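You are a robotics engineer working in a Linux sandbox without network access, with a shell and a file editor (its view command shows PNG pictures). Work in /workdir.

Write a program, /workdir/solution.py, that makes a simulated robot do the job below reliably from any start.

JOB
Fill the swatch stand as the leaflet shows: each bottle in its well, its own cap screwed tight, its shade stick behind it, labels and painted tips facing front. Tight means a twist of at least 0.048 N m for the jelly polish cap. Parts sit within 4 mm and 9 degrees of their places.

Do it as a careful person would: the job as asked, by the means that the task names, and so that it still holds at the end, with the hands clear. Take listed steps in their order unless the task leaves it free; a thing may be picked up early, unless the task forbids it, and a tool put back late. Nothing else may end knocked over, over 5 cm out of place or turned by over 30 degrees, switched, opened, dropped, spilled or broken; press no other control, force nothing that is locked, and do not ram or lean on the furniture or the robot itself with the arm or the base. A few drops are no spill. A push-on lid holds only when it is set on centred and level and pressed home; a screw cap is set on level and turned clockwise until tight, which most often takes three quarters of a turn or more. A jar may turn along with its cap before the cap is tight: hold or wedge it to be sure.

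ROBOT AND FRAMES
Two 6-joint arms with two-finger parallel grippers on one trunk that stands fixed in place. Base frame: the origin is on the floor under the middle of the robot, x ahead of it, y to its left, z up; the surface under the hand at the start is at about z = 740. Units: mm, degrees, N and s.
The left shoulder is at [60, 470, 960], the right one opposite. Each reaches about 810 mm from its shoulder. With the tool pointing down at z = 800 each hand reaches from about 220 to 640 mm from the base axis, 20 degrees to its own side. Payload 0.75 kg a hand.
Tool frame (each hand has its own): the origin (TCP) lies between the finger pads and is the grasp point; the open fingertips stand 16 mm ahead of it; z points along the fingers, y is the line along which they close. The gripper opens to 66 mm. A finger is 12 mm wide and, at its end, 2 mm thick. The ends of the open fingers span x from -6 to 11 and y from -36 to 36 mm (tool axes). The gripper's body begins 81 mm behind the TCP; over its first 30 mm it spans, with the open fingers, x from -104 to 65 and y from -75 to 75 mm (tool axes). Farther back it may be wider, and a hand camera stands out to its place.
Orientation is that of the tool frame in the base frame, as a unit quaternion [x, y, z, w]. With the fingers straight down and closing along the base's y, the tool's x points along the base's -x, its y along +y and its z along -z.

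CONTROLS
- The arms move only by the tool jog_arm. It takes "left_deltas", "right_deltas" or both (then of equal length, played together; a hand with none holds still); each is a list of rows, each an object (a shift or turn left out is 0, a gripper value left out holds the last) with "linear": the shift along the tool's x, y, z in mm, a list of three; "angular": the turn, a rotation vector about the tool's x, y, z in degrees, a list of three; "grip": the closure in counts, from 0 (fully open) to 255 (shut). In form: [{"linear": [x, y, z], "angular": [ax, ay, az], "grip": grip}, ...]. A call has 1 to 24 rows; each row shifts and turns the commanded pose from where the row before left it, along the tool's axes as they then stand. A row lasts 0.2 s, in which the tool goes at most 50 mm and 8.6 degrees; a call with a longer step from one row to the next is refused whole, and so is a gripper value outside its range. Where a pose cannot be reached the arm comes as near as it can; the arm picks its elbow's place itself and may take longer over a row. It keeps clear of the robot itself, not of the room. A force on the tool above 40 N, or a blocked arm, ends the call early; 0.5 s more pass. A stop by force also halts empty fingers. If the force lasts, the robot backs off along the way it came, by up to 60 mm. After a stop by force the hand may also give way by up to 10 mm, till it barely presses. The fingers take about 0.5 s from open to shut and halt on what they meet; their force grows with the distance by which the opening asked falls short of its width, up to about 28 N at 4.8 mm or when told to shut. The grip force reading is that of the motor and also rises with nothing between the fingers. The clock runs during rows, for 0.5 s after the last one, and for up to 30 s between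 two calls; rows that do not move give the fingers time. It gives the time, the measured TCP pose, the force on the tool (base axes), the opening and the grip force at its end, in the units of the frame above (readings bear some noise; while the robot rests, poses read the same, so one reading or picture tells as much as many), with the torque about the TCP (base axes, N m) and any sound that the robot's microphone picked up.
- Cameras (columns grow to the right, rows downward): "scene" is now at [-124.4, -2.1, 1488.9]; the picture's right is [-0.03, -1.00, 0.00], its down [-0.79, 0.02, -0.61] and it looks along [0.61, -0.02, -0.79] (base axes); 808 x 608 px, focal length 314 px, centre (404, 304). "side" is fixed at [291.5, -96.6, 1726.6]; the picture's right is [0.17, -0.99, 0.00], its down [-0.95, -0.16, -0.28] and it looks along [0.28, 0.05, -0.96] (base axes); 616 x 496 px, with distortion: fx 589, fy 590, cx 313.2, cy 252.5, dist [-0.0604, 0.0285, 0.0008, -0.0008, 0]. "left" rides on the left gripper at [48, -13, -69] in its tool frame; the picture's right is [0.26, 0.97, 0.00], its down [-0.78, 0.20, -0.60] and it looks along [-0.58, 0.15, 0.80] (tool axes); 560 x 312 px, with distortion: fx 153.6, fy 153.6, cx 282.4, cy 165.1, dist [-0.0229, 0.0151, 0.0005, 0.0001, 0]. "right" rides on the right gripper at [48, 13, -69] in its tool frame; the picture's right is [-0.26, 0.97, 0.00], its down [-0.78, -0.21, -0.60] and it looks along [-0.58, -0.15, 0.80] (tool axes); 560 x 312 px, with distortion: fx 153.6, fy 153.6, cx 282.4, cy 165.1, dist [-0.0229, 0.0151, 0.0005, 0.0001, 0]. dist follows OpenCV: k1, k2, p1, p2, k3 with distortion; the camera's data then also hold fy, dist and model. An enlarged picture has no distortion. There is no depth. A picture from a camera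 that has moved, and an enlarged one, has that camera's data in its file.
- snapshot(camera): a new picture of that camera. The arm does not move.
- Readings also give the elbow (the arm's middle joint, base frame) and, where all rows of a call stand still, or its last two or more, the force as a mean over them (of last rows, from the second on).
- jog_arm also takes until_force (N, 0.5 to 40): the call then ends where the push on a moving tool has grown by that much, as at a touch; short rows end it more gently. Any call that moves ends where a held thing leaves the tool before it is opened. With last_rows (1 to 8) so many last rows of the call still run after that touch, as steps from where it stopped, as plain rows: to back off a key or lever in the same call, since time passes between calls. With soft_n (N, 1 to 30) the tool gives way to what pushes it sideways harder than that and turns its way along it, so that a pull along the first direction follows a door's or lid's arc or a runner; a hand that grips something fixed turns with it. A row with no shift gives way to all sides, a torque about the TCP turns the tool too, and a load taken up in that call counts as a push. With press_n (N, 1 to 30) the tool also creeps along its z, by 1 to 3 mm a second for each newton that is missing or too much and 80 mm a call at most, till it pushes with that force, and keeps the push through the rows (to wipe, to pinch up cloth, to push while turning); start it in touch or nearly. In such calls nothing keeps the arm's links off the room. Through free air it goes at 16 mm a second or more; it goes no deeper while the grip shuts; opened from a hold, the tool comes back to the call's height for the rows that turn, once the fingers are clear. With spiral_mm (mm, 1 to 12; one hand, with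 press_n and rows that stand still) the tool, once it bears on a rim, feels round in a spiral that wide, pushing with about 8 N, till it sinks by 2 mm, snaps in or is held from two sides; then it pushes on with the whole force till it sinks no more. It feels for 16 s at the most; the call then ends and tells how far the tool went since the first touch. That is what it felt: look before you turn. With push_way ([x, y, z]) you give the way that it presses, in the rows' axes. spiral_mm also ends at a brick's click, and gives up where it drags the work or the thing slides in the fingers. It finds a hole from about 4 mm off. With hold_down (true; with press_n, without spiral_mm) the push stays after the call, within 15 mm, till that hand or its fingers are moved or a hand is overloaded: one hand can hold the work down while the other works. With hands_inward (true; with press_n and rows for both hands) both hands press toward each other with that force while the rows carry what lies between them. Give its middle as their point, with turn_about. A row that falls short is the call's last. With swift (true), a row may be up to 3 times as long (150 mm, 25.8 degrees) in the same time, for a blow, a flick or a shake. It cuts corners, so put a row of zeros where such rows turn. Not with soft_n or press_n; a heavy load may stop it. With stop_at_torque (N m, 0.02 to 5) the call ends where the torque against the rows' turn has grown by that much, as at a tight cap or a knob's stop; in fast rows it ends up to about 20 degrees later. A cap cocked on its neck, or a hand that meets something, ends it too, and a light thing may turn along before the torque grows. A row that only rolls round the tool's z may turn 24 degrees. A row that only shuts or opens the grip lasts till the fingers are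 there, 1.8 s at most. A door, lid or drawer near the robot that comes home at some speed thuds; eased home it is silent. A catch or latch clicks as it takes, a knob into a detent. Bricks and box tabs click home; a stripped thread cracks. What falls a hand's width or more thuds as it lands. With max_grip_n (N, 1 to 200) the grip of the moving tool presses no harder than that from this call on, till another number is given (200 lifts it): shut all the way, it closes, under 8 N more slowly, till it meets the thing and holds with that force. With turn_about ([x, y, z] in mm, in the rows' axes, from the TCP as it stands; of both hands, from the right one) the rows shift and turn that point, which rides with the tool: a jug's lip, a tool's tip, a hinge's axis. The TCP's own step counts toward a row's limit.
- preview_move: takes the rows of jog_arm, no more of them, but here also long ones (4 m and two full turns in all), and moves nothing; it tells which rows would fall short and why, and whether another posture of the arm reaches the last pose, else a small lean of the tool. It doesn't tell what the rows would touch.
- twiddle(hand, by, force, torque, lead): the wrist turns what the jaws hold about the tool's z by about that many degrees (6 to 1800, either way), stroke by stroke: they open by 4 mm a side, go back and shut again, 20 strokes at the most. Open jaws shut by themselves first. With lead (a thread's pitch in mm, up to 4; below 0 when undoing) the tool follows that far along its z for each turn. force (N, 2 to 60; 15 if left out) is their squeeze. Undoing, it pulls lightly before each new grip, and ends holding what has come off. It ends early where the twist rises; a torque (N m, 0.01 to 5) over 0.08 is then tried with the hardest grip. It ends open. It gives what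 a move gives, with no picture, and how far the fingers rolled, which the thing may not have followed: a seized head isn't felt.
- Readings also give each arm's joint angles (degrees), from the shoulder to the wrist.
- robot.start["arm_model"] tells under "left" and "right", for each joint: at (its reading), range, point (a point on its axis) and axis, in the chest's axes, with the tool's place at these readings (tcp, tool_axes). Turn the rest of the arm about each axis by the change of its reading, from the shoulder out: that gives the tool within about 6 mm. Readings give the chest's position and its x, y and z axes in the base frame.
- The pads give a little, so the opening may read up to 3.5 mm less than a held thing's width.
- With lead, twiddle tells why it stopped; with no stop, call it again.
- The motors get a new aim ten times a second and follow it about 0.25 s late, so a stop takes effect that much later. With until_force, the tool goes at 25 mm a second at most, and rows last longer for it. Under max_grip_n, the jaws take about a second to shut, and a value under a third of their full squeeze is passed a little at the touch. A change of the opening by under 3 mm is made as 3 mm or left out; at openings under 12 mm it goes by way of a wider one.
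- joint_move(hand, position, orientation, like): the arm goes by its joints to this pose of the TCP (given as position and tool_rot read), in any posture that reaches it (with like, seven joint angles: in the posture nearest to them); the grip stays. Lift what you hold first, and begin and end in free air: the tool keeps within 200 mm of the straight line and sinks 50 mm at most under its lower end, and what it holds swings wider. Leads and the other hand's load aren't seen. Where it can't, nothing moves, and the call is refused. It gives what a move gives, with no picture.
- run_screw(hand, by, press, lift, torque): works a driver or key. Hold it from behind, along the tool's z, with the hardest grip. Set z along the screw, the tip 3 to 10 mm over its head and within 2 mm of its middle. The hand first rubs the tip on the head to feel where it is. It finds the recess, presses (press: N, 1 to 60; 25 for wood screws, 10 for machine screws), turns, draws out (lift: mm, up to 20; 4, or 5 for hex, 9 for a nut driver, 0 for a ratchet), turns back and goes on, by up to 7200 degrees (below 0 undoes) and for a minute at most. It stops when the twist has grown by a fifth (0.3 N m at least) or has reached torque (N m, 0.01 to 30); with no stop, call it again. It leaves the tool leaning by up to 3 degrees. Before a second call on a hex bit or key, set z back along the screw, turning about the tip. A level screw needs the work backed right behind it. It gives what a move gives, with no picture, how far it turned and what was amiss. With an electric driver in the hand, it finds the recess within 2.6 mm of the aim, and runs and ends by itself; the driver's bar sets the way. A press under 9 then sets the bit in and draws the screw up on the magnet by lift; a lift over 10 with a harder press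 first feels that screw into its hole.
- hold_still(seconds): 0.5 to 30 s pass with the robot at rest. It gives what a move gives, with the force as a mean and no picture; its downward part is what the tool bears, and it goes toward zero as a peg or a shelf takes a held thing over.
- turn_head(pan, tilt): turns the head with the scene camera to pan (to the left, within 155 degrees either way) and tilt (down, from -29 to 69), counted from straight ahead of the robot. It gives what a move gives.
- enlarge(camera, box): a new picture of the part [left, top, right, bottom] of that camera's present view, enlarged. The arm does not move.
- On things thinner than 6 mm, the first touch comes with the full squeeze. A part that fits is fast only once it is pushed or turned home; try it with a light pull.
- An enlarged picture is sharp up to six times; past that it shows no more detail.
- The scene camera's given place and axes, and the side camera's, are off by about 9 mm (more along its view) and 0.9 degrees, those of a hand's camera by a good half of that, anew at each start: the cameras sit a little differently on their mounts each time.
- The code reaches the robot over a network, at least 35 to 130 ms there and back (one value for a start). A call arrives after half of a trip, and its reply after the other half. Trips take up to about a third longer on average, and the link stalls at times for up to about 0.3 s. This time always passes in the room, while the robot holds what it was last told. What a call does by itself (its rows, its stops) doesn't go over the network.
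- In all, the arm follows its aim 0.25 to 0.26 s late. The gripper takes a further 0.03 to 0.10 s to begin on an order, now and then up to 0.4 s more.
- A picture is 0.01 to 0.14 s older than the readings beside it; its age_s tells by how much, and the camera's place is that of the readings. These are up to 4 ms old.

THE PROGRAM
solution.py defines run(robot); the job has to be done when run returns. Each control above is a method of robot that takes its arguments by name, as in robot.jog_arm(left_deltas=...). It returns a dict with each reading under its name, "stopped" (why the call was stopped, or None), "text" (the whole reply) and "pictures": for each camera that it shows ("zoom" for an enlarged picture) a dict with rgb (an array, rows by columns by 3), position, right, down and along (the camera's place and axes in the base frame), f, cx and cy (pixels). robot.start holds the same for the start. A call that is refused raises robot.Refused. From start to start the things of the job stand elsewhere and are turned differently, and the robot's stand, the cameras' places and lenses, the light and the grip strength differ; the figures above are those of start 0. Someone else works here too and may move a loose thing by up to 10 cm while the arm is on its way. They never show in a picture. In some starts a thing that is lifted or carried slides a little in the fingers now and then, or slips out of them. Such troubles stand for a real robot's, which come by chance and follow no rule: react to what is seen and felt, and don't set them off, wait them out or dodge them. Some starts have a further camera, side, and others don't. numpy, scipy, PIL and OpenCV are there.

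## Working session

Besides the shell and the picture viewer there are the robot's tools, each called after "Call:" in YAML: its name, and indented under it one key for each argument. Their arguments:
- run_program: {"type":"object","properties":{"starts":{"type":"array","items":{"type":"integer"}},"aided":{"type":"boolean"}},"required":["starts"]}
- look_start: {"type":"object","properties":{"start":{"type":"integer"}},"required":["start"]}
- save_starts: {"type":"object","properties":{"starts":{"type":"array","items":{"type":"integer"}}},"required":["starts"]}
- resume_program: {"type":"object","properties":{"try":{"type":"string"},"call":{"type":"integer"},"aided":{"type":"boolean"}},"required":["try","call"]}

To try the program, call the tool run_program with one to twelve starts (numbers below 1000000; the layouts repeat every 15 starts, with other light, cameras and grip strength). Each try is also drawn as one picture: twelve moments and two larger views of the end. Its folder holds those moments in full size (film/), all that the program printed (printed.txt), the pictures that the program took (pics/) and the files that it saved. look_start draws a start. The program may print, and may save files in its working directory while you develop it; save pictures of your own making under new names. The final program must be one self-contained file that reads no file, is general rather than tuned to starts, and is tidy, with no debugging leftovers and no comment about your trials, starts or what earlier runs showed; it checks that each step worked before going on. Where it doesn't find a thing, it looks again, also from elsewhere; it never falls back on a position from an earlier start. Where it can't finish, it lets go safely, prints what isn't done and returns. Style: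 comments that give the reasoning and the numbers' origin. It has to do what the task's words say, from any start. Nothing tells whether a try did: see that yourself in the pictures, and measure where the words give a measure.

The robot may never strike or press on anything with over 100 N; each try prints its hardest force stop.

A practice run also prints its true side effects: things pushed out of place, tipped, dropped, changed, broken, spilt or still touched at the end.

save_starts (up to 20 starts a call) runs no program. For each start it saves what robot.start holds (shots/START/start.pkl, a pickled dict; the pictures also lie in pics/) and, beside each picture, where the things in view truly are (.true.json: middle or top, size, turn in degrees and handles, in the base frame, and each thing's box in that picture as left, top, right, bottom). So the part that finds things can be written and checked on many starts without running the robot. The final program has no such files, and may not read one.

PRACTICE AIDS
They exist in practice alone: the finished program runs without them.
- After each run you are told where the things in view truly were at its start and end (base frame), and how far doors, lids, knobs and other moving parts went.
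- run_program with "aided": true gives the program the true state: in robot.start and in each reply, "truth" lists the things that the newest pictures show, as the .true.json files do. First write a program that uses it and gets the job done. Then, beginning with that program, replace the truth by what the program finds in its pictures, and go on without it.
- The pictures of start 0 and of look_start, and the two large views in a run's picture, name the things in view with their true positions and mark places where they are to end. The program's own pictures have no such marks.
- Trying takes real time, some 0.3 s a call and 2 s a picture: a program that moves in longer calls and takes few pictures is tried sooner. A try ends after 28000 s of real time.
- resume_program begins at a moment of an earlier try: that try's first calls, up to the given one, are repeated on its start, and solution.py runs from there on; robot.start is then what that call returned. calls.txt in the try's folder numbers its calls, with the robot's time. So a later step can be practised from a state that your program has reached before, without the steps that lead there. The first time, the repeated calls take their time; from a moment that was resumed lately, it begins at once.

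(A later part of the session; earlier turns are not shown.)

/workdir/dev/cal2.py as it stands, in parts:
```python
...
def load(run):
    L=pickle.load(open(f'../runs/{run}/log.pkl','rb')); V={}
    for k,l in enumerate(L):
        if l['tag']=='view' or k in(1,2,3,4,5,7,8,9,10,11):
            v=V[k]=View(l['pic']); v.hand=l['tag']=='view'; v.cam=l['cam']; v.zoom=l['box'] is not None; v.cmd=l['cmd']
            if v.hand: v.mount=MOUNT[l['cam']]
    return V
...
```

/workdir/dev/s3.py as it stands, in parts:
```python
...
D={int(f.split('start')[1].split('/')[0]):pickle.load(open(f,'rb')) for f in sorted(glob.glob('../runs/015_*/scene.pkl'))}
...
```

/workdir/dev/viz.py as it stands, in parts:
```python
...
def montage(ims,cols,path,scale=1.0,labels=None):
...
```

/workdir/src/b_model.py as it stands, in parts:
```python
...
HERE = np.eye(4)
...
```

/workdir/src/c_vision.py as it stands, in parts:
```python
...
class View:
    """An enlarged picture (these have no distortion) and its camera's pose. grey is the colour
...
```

```bash
cd /workdir; cat src/e_world.py; cat dev/s3.py dev/lib.py dev/devlib.py dev/mk.sh dev/mon.py
```

```text
# --------------------------------------------------------------------------------------
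# What the robot knows of the table, and how it looks at it
# --------------------------------------------------------------------------------------
FLIP = pose(turn(180 * Z))
KIT_SEEN = 0.4      # the least share of the kit's outline on edges with which a fit is trusted
FOUND = 0.35        # the least merit of a part that counts as found
INK = 0.15          # strokes at least this deep are print


class World:
    def __init__(self, robot):
        self.robot = robot
        self.arms = [Arm(robot, 'left'), Arm(robot, 'right')]
        self.parts = [kind(shade) for kind in (Bottle, Cap, Stick) for shade in range(6)]
        self.head = None                # the scene camera's pose
        self.grey = View.TABLE_GREY     # and the table's colour in it
        self.clutter = []

    def obstacles(self, *without):
        """(solid, pose) of the furniture and of the parts that are not in a hand."""
        return [(solid, HERE) for solid in FURNITURE] + [
            (solid, part.place) for part in self.parts for solid in part.solids
            if part.place is not None and not part.holder and part not in without]

    def screens(self, view, *without):
        """(solid, pose) of all that may be in a view's way."""
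        screens = self.obstacles(*without)
        for arm in self.arms:
            screens += finger_solids(arm.tool, arm.opening, FINGER_ENDS, FINGER_ROOTS)
            if arm is not view.arm:
                screens += [(solid, arm.tool) for solid in PALM]
            if arm.load and arm.load not in without:
                screens += [(solid, arm.load.pose) for solid in arm.load.solids]
        return screens

    # ---- the kit
    def locate_camera(self, view, pivot, doubt):
        """The twist by which a view's camera is off, from the kit's edges; see align."""
        screens, guess = self.screens(view), view.pose

        def sights_at(kit_motion):
            view.pose = inverse(kit_motion) @ guess
            marks = visible_marks(view, LANDMARKS, HERE, screens)
            view.pose = guess
            return [(view, moved(kit_motion, marks))]

        twist, doubt_after, view.share = align(sights_at, pivot, doubt)
        return twist_between(HERE, inverse(motion(twist, pivot)), pivot), doubt_after

    def hand_view(self, arm, point=None, focal=0):
        """Look with a hand's camera, and learn from the kit's edges where the hand is."""
        local = Z if point is None else apply(inverse(arm.tool @ arm.mount), point)
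        picture = enlarge(self.robot, arm.hand, local, focal)
        arm.joints = joints_of(arm.side, camera_pose(picture) @ inverse(arm.told_mount))
        view, pivot = View(picture, arm.tool @ arm.mount, arm.grey, arm), arm.tool[:3, 3]
        twist, doubt = self.locate_camera(view, pivot, arm.hand_doubt(pivot))
        if view.share > KIT_SEEN:
            arm.learn(twist, pivot, doubt)
            view.pose = arm.tool @ arm.mount
        return view

    def scene_view(self, point, focal):
        picture = enlarge(self.robot, 'scene', apply(inverse(self.head), point), focal)
        return View(picture, self.head, self.grey)

    def find_kit(self):
        """Find the kit anywhere on the table before the robot, and set the frames by it."""
        picture = enlarge(self.robot, 'scene', Z, 600)
        told = camera_pose(picture)
        view = View(picture, above(told, TABLE_Z - 740), self.grey)     # the table is at about 740
        marks = visible_marks(view, FURNITURE[1:], shift(550 * X), [])[::3]
        places, best = grid(np.arange(380, 720, 6), np.arange(-260, 260, 6), [0]), (0, None)
        for yaw in range(-30, 31, 2):
            turned = moved(pose(turn(yaw * Z)) @ shift(-550 * X), marks)
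            fits = view.evidence(moved(shift(550 * X), turned), turned[:, 0] + places[:, None], 2.5).mean(1)
            if fits.max() > best[0]:
                best = fits.max(), pose(turn(yaw * Z), places[fits.argmax()])
        view.pose = inverse(best[1]) @ view.pose
        # The camera's told pose is off by about 9 mm and 0.9 degrees.
        lever = repivot(view.pose[:3, 3], 0 * Z)
        twist, _ = self.locate_camera(view, 0 * Z, lever @ spread(0.7, 8) @ lever.T + spread((0.1, 0.1, 1), 4))
        if view.share < 0.6:
            raise Trouble('the kit is not in sight')
        view.pose = motion(twist, 0 * Z) @ view.pose
        if self.head is None:
            kit = told @ inverse(view.pose)
            change = inverse(pose(turn(turn_of(kit) * Z), kit[:3, 3]))      # the kit is level
            bare = view.project(grid(range(-200, -110, 10), range(-200, 200, 10), [TABLE_Z]))[0]
            self.grey = np.median(view.sample(bare), 0)
        else:       # the robot stands fixed, so it is the kit that has slid
            slide = view.pose @ inverse(self.head)
            change = pose(turn(turn_of(slide) * Z), slide[:3, 3] * (1, 1, 0))
            change = change if np.linalg.norm(twist_between(HERE, change) * (5, 5, 5, 1, 1, 1)) > 6 else HERE
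        self.head = view.pose
        for arm in self.arms:
            arm.base = change @ arm.base
            arm.doubt[:6, :6] += spread((0, 0, 0.3), (2, 2, 0))
        self.find_clutter(View(picture, self.head, self.grey))

    def find_clutter(self, view):
        """Fence in the big coloured things beside the kit. On the side that faces the camera,
        which is the kit's side, their outline in the picture is their outline on the table."""
        ground = view.on_level(np.dstack(np.meshgrid(*map(np.arange, view.size))), TABLE_Z)
        beside = (abs(ground[..., 1]) > 312) | (ground[..., 0] < -97)
        near = (abs(ground[..., 1]) < 560) & (ground[..., 0] > -260) & (ground[..., 0] < 150)
        coloured = ((view.shades != 0) & beside & near).astype(np.uint8)
        coloured = cv2.morphologyEx(coloured, cv2.MORPH_OPEN, np.ones((17, 17)))    # 27 mm: no part
        count, labels = cv2.connectedComponents(coloured)
        self.clutter = []
        for label in range(1, count):
            outline = cv2.convexHull(ground[labels == label][:, :2].astype(np.float32))
            outline = cv2.approxPolyDP(outline, 2, True)[:, 0]
            self.clutter.append(Solid([(x, y, z) for x, y in outline for z in (TABLE_Z, 60)], spacing=6))

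    def calibrate_camera(self, arm):
        """Find the camera's true place on the hand from the fingers' outlines at three openings,
        and the table's colour. The hand must be over the bare table."""
        shots, told = [], []
        for width in (20, 40, 66):
            arm.open_to(width)
            picture = enlarge(self.robot, arm.hand, apply(inverse(arm.mount), 5 * Z), 340)
            told.append(twist_between(arm.told_mount, inverse(arm.reading) @ camera_pose(picture)))
            shots.append((View(picture, arm.mount), arm.opening))
        arm.told_mount = motion(np.mean(told, 0), arm.told_mount[:3, 3]) @ arm.told_mount
        arm.grey = np.percentile(picture['rgb'].reshape(-1, 3), 75, axis=0)

        def sights_at(error):
            sights = []
            for view, opening in shots:
                marks = np.concatenate([visible_marks(view, [solid], frame, [])
                                        for solid, frame in finger_solids(error, opening, FINGER_ENDS)])
                sights.append((view, marks[apply(inverse(error), marks[:, 0])[:, 2] > -19]))
            return sights

        pivot = arm.mount[:3, 3]
        twist, _, share = align(sights_at, pivot, spread(1.0, (4, 4, 8), arm.mount[:3, :3]))
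        if share > 0.7:
            arm.mount = inverse(motion(twist, pivot)) @ arm.mount
        return share > 0.7

    # ---- the parts
    def fit(self, part, view, guess, pivot, doubt):
        """Refine a guess of a part's pose, whose twist about pivot has that covariance.
        Gives the pose, the doubt that is left and the share of the outline that was found."""
        screens = self.screens(view, part)
        twist, doubt, share = align(
            lambda error: [(view, visible_marks(view, part.solids, error @ guess, screens, True))], pivot, doubt)
        return motion(twist, pivot) @ guess, doubt, share

    def fit_at_rest(self, part, view, guess, slack=1.0):
        """Refine a guess of the pose of a part that stands in a seat or rests on a level top."""
        if any(np.linalg.norm((seat - guess)[:3, 3]) < 4 for seat in part.seats):
            pivot, doubt = guess[:3, 3], spread((1, 2, 3), (0.8, 0.8, 0.5))     # a seat's play
        else:
            lean = 0.5 if guess[2, 2] > 0.9 else 2
            pivot, doubt = apply(guess, part.painted), spread((lean, lean, 7), (3, 3, 0.6))
        doubt = doubt * slack ** 2 + (view.arm.hand_doubt(pivot) if view.arm else 0)
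        found, _, share = self.fit(part, view, guess, pivot, doubt)
        return found, share

    def number(self, part, view, frame):
        """The brightness at the points of a part's number, or None where that isn't in sight."""
        points, eye = apply(frame, part.printed[0]), view.pose[:3, 3]
        if (unit(eye - points[0]) @ frame[:3, :3] @ part.printed[1] < 0.3 or not view.shows(points).all()
                or hidden(eye, points, self.screens(view, part)).mean() > 0.3):
            return None
        return view.sample(view.project(points)[0]).mean(1)

    def ink(self, part, view, frame):
        """How deep the strokes are where a part's number should be (0 to 1), or None."""
        values = self.number(part, view, frame)
        if values is None:
            return None
        picture = values.reshape(len(np.unique(part.printed[0][:, 1])), -1)
        paper = cv2.morphologyEx(picture, cv2.MORPH_CLOSE, np.ones((7, 7)))
        return float(np.percentile(1 - picture / np.maximum(paper, 1), 85))

    def right_way_round(self, part, view, frame):
        """A bottle has the same outline from behind: turn its pose round if the label says so."""
        if isinstance(part, Bottle):
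            front, back = self.ink(part, view, frame), self.ink(part, view, frame @ FLIP)
            if front is not None and front < INK or back is not None and back > INK:
                return frame @ FLIP
        return frame

    def paint(self, part, view):
        """Where a view has a part's colour, leaving out the other parts that are known."""
        mask = view.shades == part.shade
        if not part.shade:
            mask &= view.image.mean(2) > 0.6 * View.TABLE_GREY      # the mat has half of it
        mask = mask.astype(np.float32)
        for other in self.parts:
            if other is not part and other.place is not None and not other.holder and other.shade == part.shade:
                for solid in other.solids:
                    corners = view.project(apply(other.place, solid.corners))[0].clip(-9999, 9999)
                    cv2.fillConvexPoly(mask, cv2.convexHull(corners.round().astype(np.int32)), 0)
        return mask

    def rims(self, part, view, frame, screens):
        """Pixels 1.3 mm inside and outside of the outline of a part's painted solids."""
        solids = part.solids[1:] if isinstance(part, Stick) else part.solids
        marks = visible_marks(view, solids, frame, screens, True)
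        pixels, normals = view.normals(marks)
        offsets = normals * 1.3 * view.focal / view.project(marks[:, :1])[1]
        return pixels - offsets, pixels + offsets

    def merit(self, part, view, mask, frame, share):
        """How sure it is (0 to 1) that a part is at a fitted pose."""
        inside = self.rims(part, view, frame, self.screens(view, part))[0]
        if len(inside) < 25 or not view.shows(apply(frame, part.painted), 20):
            return 0.0
        merit = share * view.sample(inside, mask).mean()
        # Grey is everywhere, and a blade is all but invisible, so these need their number.
        if isinstance(part, Stick) or (isinstance(part, Cap) and not part.shade):
            inks = [ink for turned in (HERE, FLIP) if (ink := self.ink(part, view, frame @ turned)) is not None]
            merit *= 0.4 if inks and max(inks) < INK else 1
        return merit

    def guesses(self, part, view, mask):
        """The likeliest poses of a part at rest under the blobs of its colour."""
        scale = view.focal / np.linalg.norm(view.pose[:3, 3] - view.on_level(view.size / 2, MAT_Z))
        if not part.shade:      # white is what is lighter than its surroundings
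            grey = view.image.mean(2)
            mask = mask * (cv2.morphologyEx(grey, cv2.MORPH_TOPHAT, np.ones((int(30 * scale),) * 2)) > 20)
        blobs = cv2.GaussianBlur(mask, (0, 0), 5 * scale) - cv2.blur(mask, (int(60 * scale),) * 2)
        peaks = np.argwhere((blobs > 0.15) & (blobs == cv2.dilate(blobs, np.ones((int(14 * scale),) * 2))))
        nudges = grid(range(-6, 7, 2), range(-6, 7, 2), [0])[:, None, :2] * scale
        fences, guesses = self.clutter + [LEAFLET], []
        for pixel in peaks[np.argsort(-blobs[tuple(peaks.T)])][:, ::-1]:
            screens, poses = self.screens(view, part), []
            for rest in part.rests:
                for level in (TABLE_Z, MAT_Z, 0, RACK_Z):
                    height = apply(part.resting(rest, part.painted, Z, level), part.painted)[2]
                    over = view.on_level(pixel, height)
                    if level_at(over) == level and min(fence.distance(over) for fence in fences) > 0:
                        poses += [(part.resting(turn(yaw * Z) @ rest, part.painted, over, level), height)
                                  for yaw in range(0, 360, 15)]
            for frame, height in poses:
                inside, outside = self.rims(part, view, frame, screens)
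                if len(inside) >= 25:
                    fits = (view.sample(inside + nudges, mask) - view.sample(outside + nudges, mask)).mean(1)
                    nudge = view.on_level(pixel + nudges[fits.argmax(), 0], height) - view.on_level(pixel, height)
                    guesses.append((fits.max(), shift(nudge) @ frame))
        return [frame for _, frame in sorted(guesses, key=lambda guess: -guess[0])[:8]]

    def search(self, part, views, anywhere, last=None):
        """Look for a part in its seats and where it last was, or else anywhere in the views."""
        best = (FOUND, None)
        for view in views:
            mask = self.paint(part, view)
            if anywhere:
                guesses = self.guesses(part, view, mask)
            else:
                guesses = [seat for seat in part.seats if not any(
                    other.is_at(seat) for other in self.parts if other is not part)]
                guesses += [] if last is None else [last]
            for guess in guesses:
                if self.merit(part, view, mask, guess, 1) > FOUND / 3:
                    found, share = self.fit_at_rest(part, view, guess)
                    merit = self.merit(part, view, mask, found, share)
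                    if merit > best[0]:
                        best = merit, self.right_way_round(part, view, found)
        part.merit = best[0]
        part.place = best[1]
from lib import *
D={int(f.split('start')[1].split('/')[0]):pickle.load(open(f,'rb')) for f in sorted(glob.glob('../runs/015_*/scene.pkl'))}
class Fake:
    def __init__(s,d): s.d=d; s.start=pickle.load(open('../shots/0/start.pkl','rb')); s.start['pictures']['scene']=d['whole']
    def enlarge(s,**k): return {'pictures':{'zoom':s.d['wide']}}
def make(k):
    d=D[k]; w=World(Fake(d))
    for a in w.arms: a.joints=joints_of(a.side,hand_pose([300,a.side*400,1000]))
    w.find_kit(); views=[]
    for n in 'LMR':
        v=View(d[n],w.head,w.grey); t,_=w.locate_camera(v,0*Z,spread((.1,.1,.1),.7)); v.pose=motion(t,0*Z)@v.pose; views.append(v)
    return w,views
if __name__=='__main__':
  ims=[]
  for k in D if len(sys.argv)<2 else map(int,sys.argv[1:]):
    t0=time.time(); w,views=make(k); d=D[k]; t1=time.time()
    o=np.array([583.5 if k%15 in(3,12,13,14) else 533.5,-98 if k%15==11 else -48,772])
    for anywhere in (False,True):
        for p in w.parts[::-1] if not anywhere else w.parts:
            if p.place is None: w.search(p,views,anywhere)
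    print(k,'kit err',(inverse(w.arms[0].base)[:3,3]-o).round(),turn_of(w.arms[0].base).round(1),w.grey.round(),[round(v.share,2) for v in views],'t %.1f %.1f'%(t1-t0,time.time()-t1),'merits',''.join('%d'%min(9,p.merit*10) if p.place is not None else '-' for p in w.parts))
    tb=[t for t in d['truth'] if 'bottle' in t['name']]; s=''
    for p,t in zip(w.parts,tb):
        if p.place is not None:
            e=apply(p.place,20*Z)+o-t['centre']; y=(math.atan2(p.place[1,0],p.place[0,0])/RAD-90-t['yaw']+180)%360-180
            v=views[0]; s+=' (%.0f %.0f %.0f; %.0f; %s)'%(*e,y,'/'.join('%.2f'%i if i is not None else '-' for i in (w.ink(p,v,p.place),w.ink(p,v,p.place@FLIP))))
    print('  ',s)
    v=View(d['wide'],w.head,w.grey); im=rgb(v).copy()
    for c in w.clutter: draw(im,v,c.points[c.points[:,2]<0],(255,0,0))
    for p in w.parts:
        if p.place is not None: draw(im,v,visible_marks(v,p.solids,p.place,[])[::3])
    ims.append(im[150:420])
  montage(ims[-4:],2,'a.png')
import glob,pickle,sys,time
for _f in sorted(glob.glob('/workdir/src/[a-y]_*.py')): exec(compile(open(_f).read(),_f,'exec'))
from viz import *
np.set_printoptions(precision=2,suppress=True,linewidth=200)
def draw(im,view,marks,col=(0,255,0),sc=1):
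    for u in view.project(marks[:,0] if marks.ndim==3 else marks)[0]:
        if np.all(abs(u)<5000): cv2.circle(im,tuple(np.round(((u+.5)*sc-.5)*16).astype(int)),10,col,-1,cv2.LINE_AA,4)
    return im
def rgb(v,g=.7): return gamma(v.image,g)
def load_view(path):
    d=pickle.load(open(path,'rb')); v=View(dict(rgb=d['rgb'],f=d['f'],cx=d['c'][0]+.5,cy=d['c'][1]+.5),d['pose']); v.d=d; return v


# ---------------- development aids ----------------
import pickle,time,traceback
np.set_printoptions(precision=1,suppress=True,linewidth=200)
LOG=open('out.txt','w'); NPIC=[0]; T0=time.time()
def P(*a): print(*[('%.2f'%x if isinstance(x,float) else x) for x in a],file=LOG,flush=True)
def draw(im,view,pts,col):
    for u in view.project(pts)[0]:
        if np.all(abs(u)<5000): cv2.circle(im,tuple(np.round(u*16).astype(int)),8,col,-1,cv2.LINE_AA,4)
def save(w,view,tag,parts=(),kit=True):
    im=(255*(view.image/255)**.7).astype(np.uint8)
    if kit: draw(im,view,visible_marks(view,LANDMARKS,HERE,w.obstacles()+w.hand_screens(view))[:,0],(255,255,0))
    for p in parts:
        T=p.pose if not(p.holder and p.holder is view.arm) else view.pose@inverse(p.holder.mount)@p.place
        draw(im,view,visible_marks(view,p.solids,T,w.obstacles(p)+w.hand_screens(view,p),True)[:,0],(255,0,0) if p.shade==5 else (0,255,0))
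    if view.arm: im=np.ascontiguousarray(im[::-1,::-1])
    cv2.putText(im,f'{NPIC[0]} {tag}',(4,16),0,.5,(255,0,0),2)
    cv2.imwrite(f'v{NPIC[0]:03d}.jpg',im[...,::-1],[cv2.IMWRITE_JPEG_QUALITY,93])
    pickle.dump(dict(rgb=view.image.astype(np.uint8),f=view.focal,c=view.centre,pose=view.pose,arm=view.arm and view.arm.hand,tag=tag,parts={p.name:p.pose for p in w.parts if p.place is not None},tools=[(a.tool,a.opening,a.mount) for a in w.arms]),open(f'v{NPIC[0]:03d}.pkl','wb'))
    NPIC[0]+=1; return NPIC[0]-1
def tw(T): return np.r_[T[:3,3],turn_of(T)]
NOMINAL={'bottle':[(523,187),(473,142),(523,232),(473,232),(523,142),(473,187)],'cap':[(473,-328),(523,-283),(473,-238),(523,-328),(473,-283),(523,-238)],'stick':[(616,-243),(616,190),(616,-329),(616,233),(616,147),(616,-286)]}
def park(arm): arm.swing(joints_of(arm.side,hand_pose([300,arm.side*400,1000])))
def setup(robot,origin=(533.5,-48,772),hands=(0,1)):
    w=World(robot)
    for p in w.parts:
        x,y=NOMINAL[p.kind][p.shade]; p.place=pose(turn(-2.3*Y*(p.kind=='stick')),[x-533.5+2.2*(p.kind=='stick'),y+48,{'bottle':MAT_Z,'cap':RACK_Z,'stick':-22}[p.kind]])
    for a in w.arms: a.base=shift(-np.array(origin)); park(a)
    robot.turn_head(pan=-3,tilt=48)
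    w.head=w.arms[0].base@camera_pose(robot.snapshot(camera='scene')['pictures']['scene'])
    v=w.scene_view(np.zeros(3),2.8,repivot(w.head[:3,3],np.zeros(3))@spread(.7,8)@repivot(w.head[:3,3],np.zeros(3)).T); w.head=v.pose; P('scene',v.share,v.twist); save(w,v,'scene',w.parts)
    for k in hands:
        a=w.arms[k]; s=a.side
        a.swing(joints_of(s,hand_pose([300,s*250,870],0,-15))); P(a.hand,'mount',*w.calibrate_camera(a)); a.open_to(66)
        for x,y,z,yaw,tilt in ((-70,s*150,130,0,10),(-40,s*90,100,0,35),(-60,s*130,90,-s*35,25),(-30,s*220,100,s*10,20)):
            a.swing(a.joints_for(hand_pose([x,y,z],yaw,tilt))); v=w.hand_view(a); P(' view',save(w,v,'cal'),v.share,v.twist,'bias',a.bias,'local',a.local)
        park(a)
    return w
class Proxy:
    """counts calls, keeps the last truth"""
    def __init__(s,robot,calls=0): s._r=robot; s.calls=calls; s.start=robot.start; s.Refused=robot.Refused; s.truth=None; s.clock=0; s.pics=0
    def __getattr__(s,k):
        def f(**kw):
            r=getattr(s._r,k)(**kw); s.calls+=1; s.pics+=k in('enlarge','snapshot')
            if r.get('truth') and k in('enlarge','snapshot'): s.truth=r['truth']
            s.clock=r.get('clock',s.clock)
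            if r.get('stopped') or any('sound' in str(x) for x in r): P('   !!',s.calls,k,r.get('stopped'),{x:r[x] for x in r if 'sound' in x})
            return r
        return f
KEYS=set()
def things(t):
    if isinstance(t,dict): t=t.get('things',None) or [x for v in t.values() if isinstance(v,(list,dict)) for x in things(v)]
    return t or []
def truth_near(robot,name,xy):
    c=[t for t in things(robot.truth) if name in t['name']]
    if not c: return None
    t=min(c,key=lambda t:np.hypot(t['centre'][0]-xy[0],t['centre'][1]-xy[1])); return {k:v for k,v in t.items() if k not in('name','size','box')}
def checkpoint(w,tag=''):
    d=dict(calls=w.robot.calls,head=w.head,scene=w.robot.start['pictures']['scene'],arms=[{k:v for k,v in a.__dict__.items() if k not in('robot','load','reply')} for a in w.arms],
        parts=[{k:(v.hand if k=='holder' and v else v) for k,v in p.__dict__.items() if k not in('solids',)} for p in w.parts],rest={k:v for k,v in w.__dict__.items() if k not in('robot','arms','parts','head')})
    try: pickle.dump(d,open(f'ck{w.robot.calls}.pkl','wb'))
    except Exception as e: P('no checkpoint',e)
    P('CHECKPOINT',w.robot.calls,tag,'clock %.0f real %.0f pics %d'%(w.robot.clock,time.time()-T0,w.robot.pics))
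def restore(robot,path):
    d=pickle.load(open(path,'rb')); robot.start['pictures']={'scene':d['scene'],**{a['hand']:a['camera'] for a in d['arms']}}
    robot=Proxy(robot,d['calls']); w=World(robot); w.head=d['head']; w.__dict__.update(d['rest'])
    for a,x in zip(w.arms,d['arms']): a.__dict__.update(x)
    for p,x in zip(w.parts,d['parts']):
        p.__dict__.update(x)
        if p.holder: p.holder=w.arms[p.holder=='right']; p.holder.load=p
    return w
#!/bin/bash
cd /workdir; cat src/[a-y]_*.py dev/devlib.py $(for f in "$@"; do echo dev/$f; done) > solution.py; python -c "compile(open('/workdir/solution.py').read(),'s','exec')"
import sys,glob,cv2
from viz import *
d=sorted(glob.glob('/workdir/runs/'+sys.argv[1]+'*'))[-1]; ids=[]
for a in sys.argv[2].split(','):
    ids+=list(range(int(a.split('-')[0]),int(a.split('-')[1])+1)) if '-' in a else [int(a)]
ims=[cv2.imread(f'{d}/v{i:03d}.jpg') for i in ids]; ims=[i[...,::-1] for i in ims if i is not None]
H=min(i.shape[0] for i in ims); ims=[cv2.resize(i,None,fx=H/i.shape[0],fy=H/i.shape[0],interpolation=cv2.INTER_AREA) for i in ims]
montage(ims,int(sys.argv[3]) if len(sys.argv)>3 else 3,'a.png',float(sys.argv[4]) if len(sys.argv)>4 else 1)
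```

```bash
cd /workdir; cat dev/prim.py; for f in e4 e5 e6 e7 e9 e10 e11 e12; do echo "--- $f"; cat dev/$f.py; done; cat dev/viz.py; ls runs; ls shots
```

```text
def grasp_of(point,yaw,tilt,depth=0): return hand_pose(point,yaw,tilt)@shift([-4.7,0,depth-16])
def back(T,up,rear=0): return shift(up*Z)@T@shift(-rear*Z)
def see_part(w,a,p,doubt,tag,zoom=1.5):
    v=w.hand_view(a,apply(p.pose,p.middle*(.3 if p.holder else 1)),zoom); g=p.pose
    T,d,s=w.fit(p,[v],g,doubt); e=twist_between(g,T,p.middle)
    p.place=inverse(a.tool)@T if p.holder else T
    P('  see',save(w,v,tag,[p]),tag,'kit %.2f'%v.share,v.twist,'| part %.2f'%s,e,'sd',np.sqrt(np.diag(d)),'at',tw(p.pose)); return v
def pick(w,a,p,G,width,force=200,up=25,rear=0,lift=45,rest=spread((.5,.5,3),(2,2,.4))):
    P('PICK',p.name,a.hand,'reserve',a.reserve(p.pose@G)); a.open_to(width+14)
    a.swing(a.joints_for(back(p.pose@G,70,rear)),a.joints_for(back(p.pose@G,up,rear)))
    see_part(w,a,p,rest,'pre'); a.settle(back(p.pose@G,up,rear),tolerance=1); a.line(p.pose@G); a.settle(p.pose@G)
    see_part(w,a,p,rest/4,'at'); a.settle(p.pose@G); P('  err',twist_between(p.pose@G,a.tool))
    a.shut(force); P('  shut',a.opening,a.reply[a.hand+'_grip_force'],twist_between(p.pose@G,a.tool))
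    p.place=inverse(a.tool)@p.pose; p.holder=a; a.load=p
    see_part(w,a,p,spread((1.5,3,1.5),(1.5,1,1.5)),'shut')
    a.line(back(a.tool,lift),4); see_part(w,a,p,spread((1.5,3,1.5),(1.5,1,1.5)),'lifted')
HELD=spread((.5,1,.5),.6)
def hover(w,a,p,goal,h,foot=np.zeros(3)):
    for k in range(3):
        a.settle(back(goal,h)@inverse(p.place),apply(p.place,foot),.5); see_part(w,a,p,HELD,'hover')
        if np.linalg.norm(twist_between(goal,p.pose,foot)[3:5])<.6: break
def push(w,a,p,goal,depths,foot=np.zeros(3)):
    for d in depths:
        a.line(back(goal,-d)@inverse(p.place),2,free=False); P('  push',d,twist_between(goal,p.pose,foot),a.reply[a.hand+'_force'])
def release(w,a,p,width):
    T=p.pose; a.open_to(width+12); p.place=T; p.holder=None; a.load=None
--- e4
def run(robot):
    log=[]
    a=Arm(robot,'left'); a.read(robot.start); a.cmd=a.T
    P=tool([520,67,900],0,42)
    a.send([P],3); q0=ik('left',P)
    def rec(tag): log.append((tag,a.r['clock'],ik('left',a.cmd),a.q,rq(a.r,'left'),a.T,np.array(a.r['left_force'])))
    rec('start')
    # one joint at a time, small steps
    for j,amp,st in ((0,.6,.06),(1,2.0,.15),(2,1.5,.15),(4,1.0,.15)):
        for d in np.r_[np.arange(0,amp,st),np.arange(amp,-amp,-st),np.arange(-amp,0.01,st)]:
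            a.send([fk('left',q0+np.eye(6)[j]*d)],0); rec(f'j{j}')
    for k in range(4): a.read(robot.hold_still(seconds=1)); rec('hold')
    a.send([fk('left',q0+np.eye(6)[1]*d) for d in (-.5,-1,-1.5,-2,-2.3,-2.5)],0); rec('up')
    for k in range(8): a.read(robot.hold_still(seconds=.5)); rec('hold')
    a.send([fk('left',q0+np.eye(6)[1]*d) for d in (-1.5,-.5,.5,1,1.3,1.5)],0); rec('down')
    for k in range(8): a.read(robot.hold_still(seconds=.5)); rec('hold')
    pickle.dump(log,open('log.pkl','wb'))
--- e5
def run(robot):
    log=[]; pics=[]
    A={h:Arm(robot,h) for h in SIDE}
    for h in SIDE:
        a=A[h]; a.read(robot.start); a.cmd=a.T
        a.send([tool([330,SIDE[h]*330,960])],2); a.send([tool([300,SIDE[h]*250,860],0,-15)],3)
        for g in (0,110,190,230):
            a.send([],6,grip=g)
            pics.append(dict(h=h,w=a.width,g=g,pic=robot.enlarge(camera=h,box=[170,90,390,213])['pictures']['zoom'],r={k:v for k,v in a.r.items() if k not in('pictures','truth')}))
        a.send([tool([330,SIDE[h]*330,960])],2,grip=0)
    pickle.dump((pics,{k:v for k,v in robot.start.items() if k!='truth'}),open('fing.pkl','wb'))
    if robot.start['pictures']['scene']['f']!=351.1: return
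    a=A['left']
    P=tool([520,67,900],0,42)
    a.send([P],3); q0=ik('left',P)
    def rec(tag): log.append((tag,a.r['clock'],ik('left',a.cmd),a.q,rq(a.r,'left'),a.T,np.array(a.r['left_force']),np.array(a.r['left_wrist_torque'])))
    print(a.r['text'][:1500])
    print(robot.preview_move(left_deltas=[{'linear':[1,0,0]}])['text'])
    rec('start')
    for k in range(5): a.send([],1); rec('zero')
    for st,n in ((.02,15),(.15,20),(-.15,20)):
        for k in range(n): a.send([fk('left',ik('left',a.cmd)+np.eye(6)[1]*st)],0); rec(f'j1 {st}')
    for k in range(10):
        q=ik('left',a.cmd); s=(-1)**(k//3)
        a.send([fk('left',q+np.eye(6)[1]*s*.04*i) for i in range(1,9)],0); rec('slow')
    for k in range(12):
        q=ik('left',a.cmd); s=(-1)**(k//2)
        a.send([fk('left',q+np.eye(6)[1]*s*1.)],0); rec('big')
    pickle.dump(log,open('log.pkl','wb'))
--- e6
def run(robot):
    np.set_printoptions(precision=1,suppress=True,linewidth=200)
    f=open('out.txt','w'); P_=lambda *a:print(*a,file=f,flush=True)
    a=Arm(robot,'left'); a.read(robot.start); a.cmd=a.T
    P=tool([520,67,900],0,42); a.send([P],2); rng=np.random.default_rng(0)
    # learnt edges
    edge={1:np.array([-.1,-.4,-.7,-.2,-.3,-.4]),-1:np.array([.1,1.5,.2,.5,.4,.4])}
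    def goto(T,n=8):
        qt=ik('left',T); out=[]
        for it in range(n):
            qc=ik('left',a.cmd); qr=ik('left',a.T); d=qt-qr
            act=abs(d)>np.array([.03,.03,.06,.25,.12,.4]); s=np.sign(d)
            e=np.where(s>0,edge[1],edge[-1]); mid=(edge[1]+edge[-1])/2
            qn=np.where(act,qt-e,qr-mid)
            a.send([fk('left',qc+(qn-qc)*.7),fk('left',qn)],1)
            r=ik('left',a.T)-qt
            for sg in (1,-1): edge[sg]+=np.where(act&(s==sg),.6*r,0)
            E=a.err(T); out.append('%.1f'%np.linalg.norm(E[:3]))
            if np.linalg.norm(E[:3])<.5: break
        P_(' '.join(out),a.err(T),edge[1],edge[-1])
    for k in range(14):
        P=P.copy(); P[:3,3]+=rng.normal(size=3)*3; goto(P)
    P_('joint_move')
    for k in range(10):
        P=P.copy(); P[:3,3]+=rng.normal(size=3)*3; t=a.r['clock']; a.reset(P); P_(a.err(P),'%.1f'%(a.r['clock']-t),a.r['text'][:60] if k==0 else '')
        if k%3==0: a.send([],2); P_('   zero rows',a.err(P))
--- e7
def run(robot):
    w=setup(robot); P('time',time.time()-T0)
--- e9
def run(robot):
    import os; P(os.getcwd(),os.path.exists('/workdir/runs'))
    robot.start['pictures']={c:robot.snapshot(camera=c)['pictures'][c] for c in ('scene','left','right')}
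    robot=Proxy(robot,175)
    w=setup(robot,hands=(1,)); a=w.arms[1]
    for i in range(3): w.part('bottle',i).place=shift(WELLS[i]-13*Z)
    try:
        i=2; tilt=30; p=w.part('cap',i); b=w.part('bottle',i)
        pick(w,a,p,grasp_of([0,0,20],20,tilt,2),17,12,lift=40)
        goal=pose(turn(55*Z),WELLS[i]+27*Z); brush=-24*Z
        a.swing(a.joints_for(back(goal,40)@inverse(p.place))); v=see_part(w,a,p,HELD,'over')
        T,d,s=w.fit(b,[v],b.place,spread(1,(.5,.5,.3))); P('bottle',s,tw(T)); goal[:2,3]=apply(T,40*Z)[:2]
        hover(w,a,p,goal,28,brush); checkpoint(w,'brush above')
        push(w,a,p,goal,(-15,)); hover(w,a,p,goal,4); push(w,a,p,goal,(1,4,7,10,14)); see_part(w,a,p,HELD,'on'); P(truth_near(robot,'cap',(533,-25))); checkpoint(w,'on')
        G=p.place.copy()
        for k in range(9):
            start=pose(turn(55*Z),[*goal[:2,3],p.pose[2,3]])
            path=[a.joints_for(shift(-3*u*Z)@start@pose(turn(-70*u*Z))@inverse(G)) for u in eased(12)]
            a.follow(path,free=False); P('stroke',k,tw(p.pose),a.reply['right_wrist_torque'],a.reply['right_force'],a.opening)
            see_part(w,a,p,HELD,'turned'); T=p.pose; a.open_to(27); p.place=T; p.holder=None; a.load=None
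            start=pose(turn(55*Z),[*goal[:2,3],T[2,3]])
            a.follow([a.joints_for(start@pose(turn(-70*(1-u)*Z))@inverse(G)) for u in eased(10)])
            p.place=start; see_part(w,a,p,spread((1,1,.1),1),'free'); P(truth_near(robot,'cap',(533,-25)))
            start[2,3]=p.place[2,3]; a.settle(start@inverse(G),tolerance=.8); a.shut(8); p.holder=a; a.load=p; p.place=G.copy()
        release(w,a,p,17); a.line(back(a.tool,40))
    except Exception: P(traceback.format_exc())
    park(a); save(w,w.scene_view(WELLS[2],6),'end',kit=False); P('time',time.time()-T0)
--- e10
def run(robot):
    w=restore(robot,'/workdir/runs/012_start2/ck254.pkl'); robot=w.robot; a=w.arms[1]
    try:
        p=w.part('cap',2); xy=WELLS[2][:2]+(0.8,0)
        def at(yaw,z): return grasp_of([*xy,z+20],yaw,30,2)
        def torque():
            ts=[]
            for _ in range(3):
                r=robot.hold_still(seconds=.5); ts.append(r['right_wrist_torque']+r['right_force']); a.read(r)
            t=np.mean(ts,0); lag=a.joints-joints_of(a.side,a.aim)
            return 'T %s tau6 %.3f F %s lag %s'%((t[:3]*1000).round(),t[:3]@a.reading[:3,2],t[3:],(lag*100).round())
        z=21.5
        for k,force in enumerate((8,8,8,8,8,8,8,8,8,8,8,12,12,18,18,200,200)):
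            if k: a.shut(force)
            z0=z; z=max(18,z-.5)
            a.follow([a.joints_for(at(75-70*u,z0+(z-z0-1)*u)) for u in eased(10)],free=False)
            P('stroke',k,force,a.reply['right_grip_force'],a.opening,twist_between(at(5,z),a.tool),torque())
            a.open_to(27); p.holder=None; a.load=None; p.place=pose(position=[*xy,z])
            v=w.hand_view(a,apply(p.pose,p.middle),2); save(w,v,f'stroke {k}',[p])
            P('   ',truth_near(robot,'cap',(533,-25)),truth_near(robot,'bottle',(533,-25)),[(t['name'],t['centre'],t['yaw']) for t in things(robot.truth) if 'stand' in t['name']],v.twist)
            a.follow([a.joints_for(at(5+70*u,z)) for u in eased(8)])
            a.settle(at(75,z),tolerance=1)
        a.line(back(a.tool,40))
    except Exception: P(traceback.format_exc())
    park(a); save(w,w.scene_view(WELLS[2],6),'end',kit=False); P('time',time.time()-T0)
--- e11
def run(robot):
    robot=Proxy(robot)
    w=setup(robot,hands=(1,)); a=w.arms[1]
    global HELD
    HELD=spread((.5,1.5,.5),(.8,.5,.6))
    try:
      for i,slot,tilt,depth in ((2,2,55,3),(5,5,30,3),(0,3,45,10)):
        p=w.part('stick',i); pick(w,a,p,grasp_of([0,0,86],0,tilt,depth),11,200,up=20,lift=32,rest=spread((1,1.5,2),(1,1,.4)))
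        P(truth_near(robot,'stick',p.pose[:2,3]+(533,-48)))
        goal=shift(SLOTS[slot]); a.swing(a.joints_for(back(a.tool,40)),a.joints_for(back(goal,60)@inverse(p.place)),a.joints_for(back(goal,15)@inverse(p.place))); see_part(w,a,p,HELD,'over',1)
        for k,dx in enumerate((0,0,1,-1,2,-2)):
            g=shift(dx*X)@goal
            hover(w,a,p,g,2); save(w,w.hand_view(a,SLOTS[slot],5),'foot',[],False);P(truth_near(robot,'stick',SLOTS[slot][:2]+(533,-48))); push(w,a,p,g,(1,4))
            see_part(w,a,p,HELD,'in'); save(w,w.hand_view(a,SLOTS[slot],5),'foot',[],False); P(truth_near(robot,'stick',SLOTS[slot][:2]+(533,-48)))
            if p.pose[2,3]<-2.5: break
        push(w,a,p,goal,(10,14,18,22)); release(w,a,p,11); a.line(back(a.tool,25))
        see_part(w,a,p,spread(1.5,(.7,.7,3)),'left'); P(truth_near(robot,'stick',SLOTS[slot][:2]+(533,-48))); a.line(back(a.tool,40),10)
    except Exception: P(traceback.format_exc())
    park(a); save(w,w.scene_view(WELLS[2],6),'end',kit=False); P('time',time.time()-T0)
--- e12
def run(robot):
    robot=Proxy(robot); w=World(robot)
    for a in w.arms: park(a)
    robot.turn_head(pan=0,tilt=48)
    whole=robot.snapshot(camera='scene')['pictures']['scene']; head=camera_pose(whole); out={'whole':whole,'truth':things(robot.truth)}
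    for name,pt,z in (('wide',(540,0,750),2),('kit',(550,-50,760),2.8),('L',(560,160,770),5),('M',(560,-50,770),5),('R',(560,-290,770),5)):
        out[name]=enlarge(robot,'scene',whole,apply(inverse(head),pt),z)
    pickle.dump(out,open('scene.pkl','wb')); P('time',time.time()-T0)
import numpy as np, cv2, pickle
def montage(ims,cols,path,scale=1.0,labels=None):
    ims=[cv2.resize(i,None,fx=scale,fy=scale,interpolation=cv2.INTER_AREA if scale<1 else cv2.INTER_CUBIC) if scale!=1 else i.copy() for i in ims]
    H=max(i.shape[0] for i in ims); W=max(i.shape[1] for i in ims)
    out=np.zeros((H*((len(ims)+cols-1)//cols),W*cols,3),np.uint8)
    for k,i in enumerate(ims):
        i=np.ascontiguousarray(i)
        if labels is not None: cv2.putText(i,str(labels[k]),(4,16),0,0.55,(255,255,0),2)
        out[k//cols*H:k//cols*H+i.shape[0],k%cols*W:k%cols*W+i.shape[1]]=i
    cv2.imwrite('/workdir/pics/'+path,out[...,::-1])
def gamma(i,g=0.5): return (255*(i/255.)**g).astype(np.uint8)
002_start1
003_start0
004_start0
005_start17
005_start2
006_start2
006_start33
007_start2
008_start11
008_start2
008_start3
008_start8
009_start2
010_start2
011_start2
012_start2
013_start2
014_start17
014_start2
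015_start100
015_start101
015_start102
015_start103
015_start104
015_start105
015_start106
015_start109
015_start110
015_start111
015_start112
015_start113
0
1
10
11
12
13
14
2
3
4
5
6
7
8
9
```

View /workdir/start0/pics/000_scene.png

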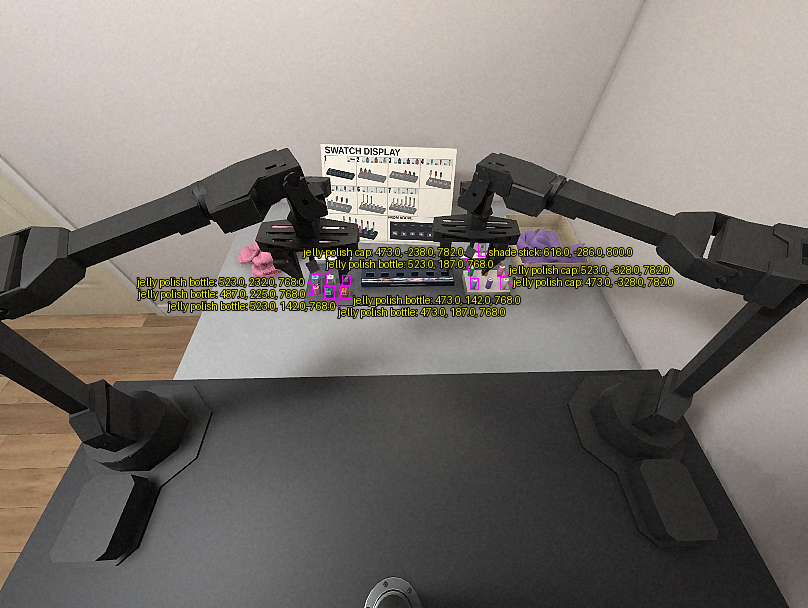

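View /workdir/pics/a.png

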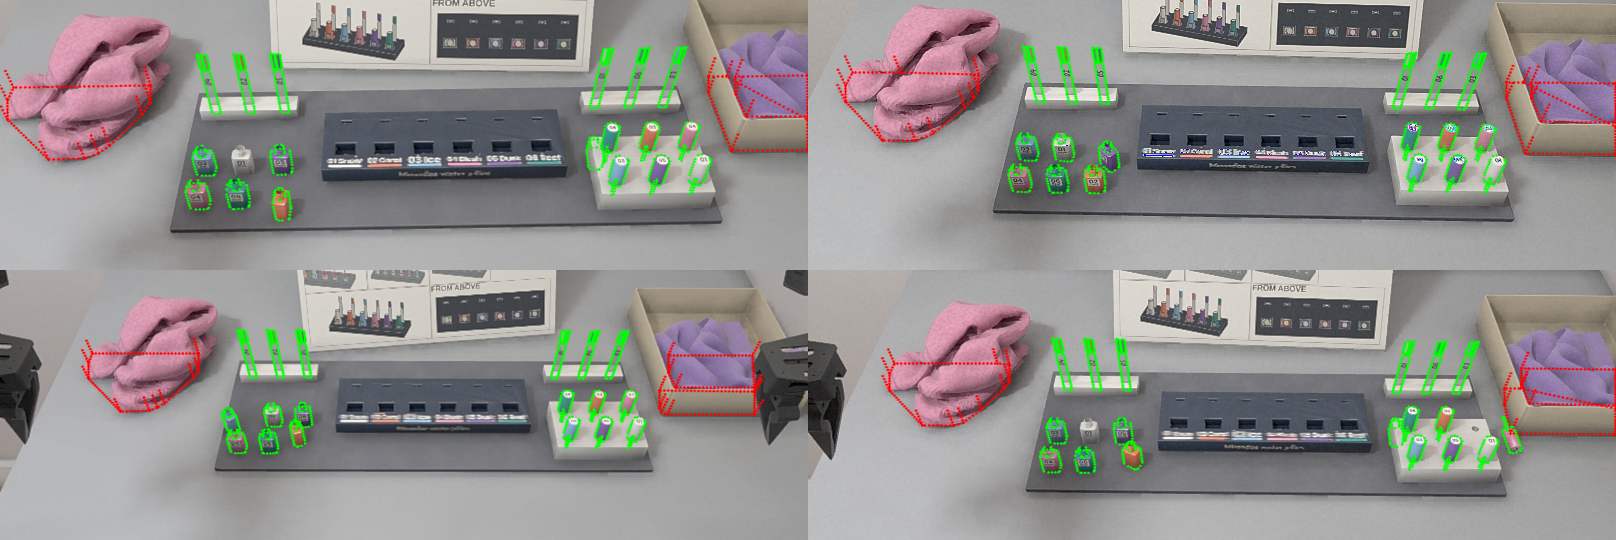

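```bash
cd /workdir; python - <<'E'
import json,glob
for k in range(15):
    seen={}
    for f in glob.glob(f'shots/{k}/pics/*.true.json'):
        d=json.load(open(f))
        d=d.get('things',d) if isinstance(d,dict) else d
        for t in d:
            seen[(t['name'],tuple(round(x) for x in t['centre']))]=t
    out=[]
    for (n,c),t in sorted(seen.items()):
        if 'bottle' in n: out.append(f"({c[0]},{c[1]},{c[2]};{t['yaw']:.0f})")
    o=[(n[-5:],c) for (n,c),t in sorted(seen.items()) if ('cap' in n and c[2]!=782) or ('stick' in n and c[2]!=800)]
    print(k,' '.join(out),o)
print(set(n for n,c in seen))
E
cd dev; time python s3.py 100 104
```

```text
0 (473,142,768;-90) (473,187,768;-90) (487,225,768;-157) (523,142,768;-90) (523,187,768;-90) (523,232,768;-90) []
1 (473,142,768;-90) (473,187,768;-90) (473,232,768;-90) (523,142,768;-90) (523,187,768;-90) (543,229,768;-20) []
2 (473,142,768;-90) (473,187,768;-90) (473,232,768;-90) (523,142,768;-90) (523,187,768;-90) (523,232,768;-90) []
3 (523,142,768;-90) (523,187,768;-90) (523,232,768;-90) (573,142,768;-90) (573,187,768;-90) (573,232,768;-90) []
4 (473,142,768;-90) (473,187,768;-90) (473,232,768;-90) (523,187,768;-90) (523,232,768;-90) (526,131,768;-104) []
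5 (458,136,768;175) (473,187,768;-90) (473,232,768;-90) (523,142,768;-90) (523,187,768;-90) (523,232,768;-90) []
6 (473,142,768;-90) (473,187,768;-90) (473,232,768;-90) (510,129,768;-134) (523,187,768;-90) (523,232,768;-90) []
7 (473,187,768;-90) (473,232,768;-90) (489,148,768;-161) (513,248,768;-143) (523,142,768;-90) (523,187,768;-90) []
8 (473,187,768;-90) (473,232,768;-90) (482,126,768;61) (523,142,768;-90) (523,187,768;-90) (523,232,768;-90) [('h cap', (542, -386, 749))]
9 (473,142,768;-90) (473,187,768;-90) (484,229,768;-159) (523,142,768;-90) (523,187,768;-90) (523,232,768;-90) []
10 (473,187,768;-90) (473,232,768;-90) (486,139,768;-152) (523,187,768;-90) (523,232,768;-90) (528,132,768;104) []
11 (473,92,768;-90) (473,137,768;-90) (473,182,768;-90) (523,92,768;-90) (523,137,768;-90) (541,198,768;11) []
12 (523,187,768;-90) (523,232,768;-90) (528,124,768;-127) (573,187,768;-90) (573,232,768;-90) (578,130,768;-5) []
13 (504,192,768;-15) (523,142,768;-90) (523,232,768;-90) (573,187,768;-90) (573,232,768;-90) (588,147,768;129) []
14 (509,181,768;33) (523,142,768;-90) (523,232,768;-90) (557,232,768;4) (573,142,768;-90) (573,187,768;-90) []
{'jelly polish bottle', 'shade stick', 'jelly polish cap'}
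100 kit err [-20.   6. -14.] [ 0.   0.  -1.2] [156. 162. 167.] [0.96, 0.94, 0.89] t 6.3 31.3 merits 574656998966997988
    (-0 0 0; -1; 0.73/-) (-0 0 -0; 178; -/-) (0 0 -0; -20; 0.68/-) (-0 0 -0; -1; 0.76/-) (-0 0 -0; -1; -/0.02) (-0 0 -0; 1; 0.73/-)
104 kit err [  1.   5. -13.] [ 0.  0. -0.] [148. 150. 155.] [0.99, 0.96, 0.93] t 6.3 26.3 merits 69-767997965897986
    (-0 0 0; -2; 0.56/-) (-0 0 -0; -3; 0.55/-) (-0 0 -0; -1; 0.56/-) (0 0 -0; 5; 0.52/-) (-1 0 -0; 175; -/-)
real	1m10.862s
user	1m10.547s
sys	0m0.884s
```

```bash
cd /workdir/dev; cat > s4.py <<'E'
from s3 import *
ims=[]
for k in D:
    v=View(D[k]['L'],HERE); ims.append(D[k]['L']['rgb'][230:520,200:600])
    print(k,D[k]['L']['f'])
montage(ims,4,'a.png',1,list(D))
E
python s4.py
```

```text
100 1688.2
101 1851.0
102 1612.4
103 1887.5
104 1540.5
105 1513.4
106 1608.3
109 1734.0
110 2096.6
111 1950.8
112 1673.0
113 1809.3
```

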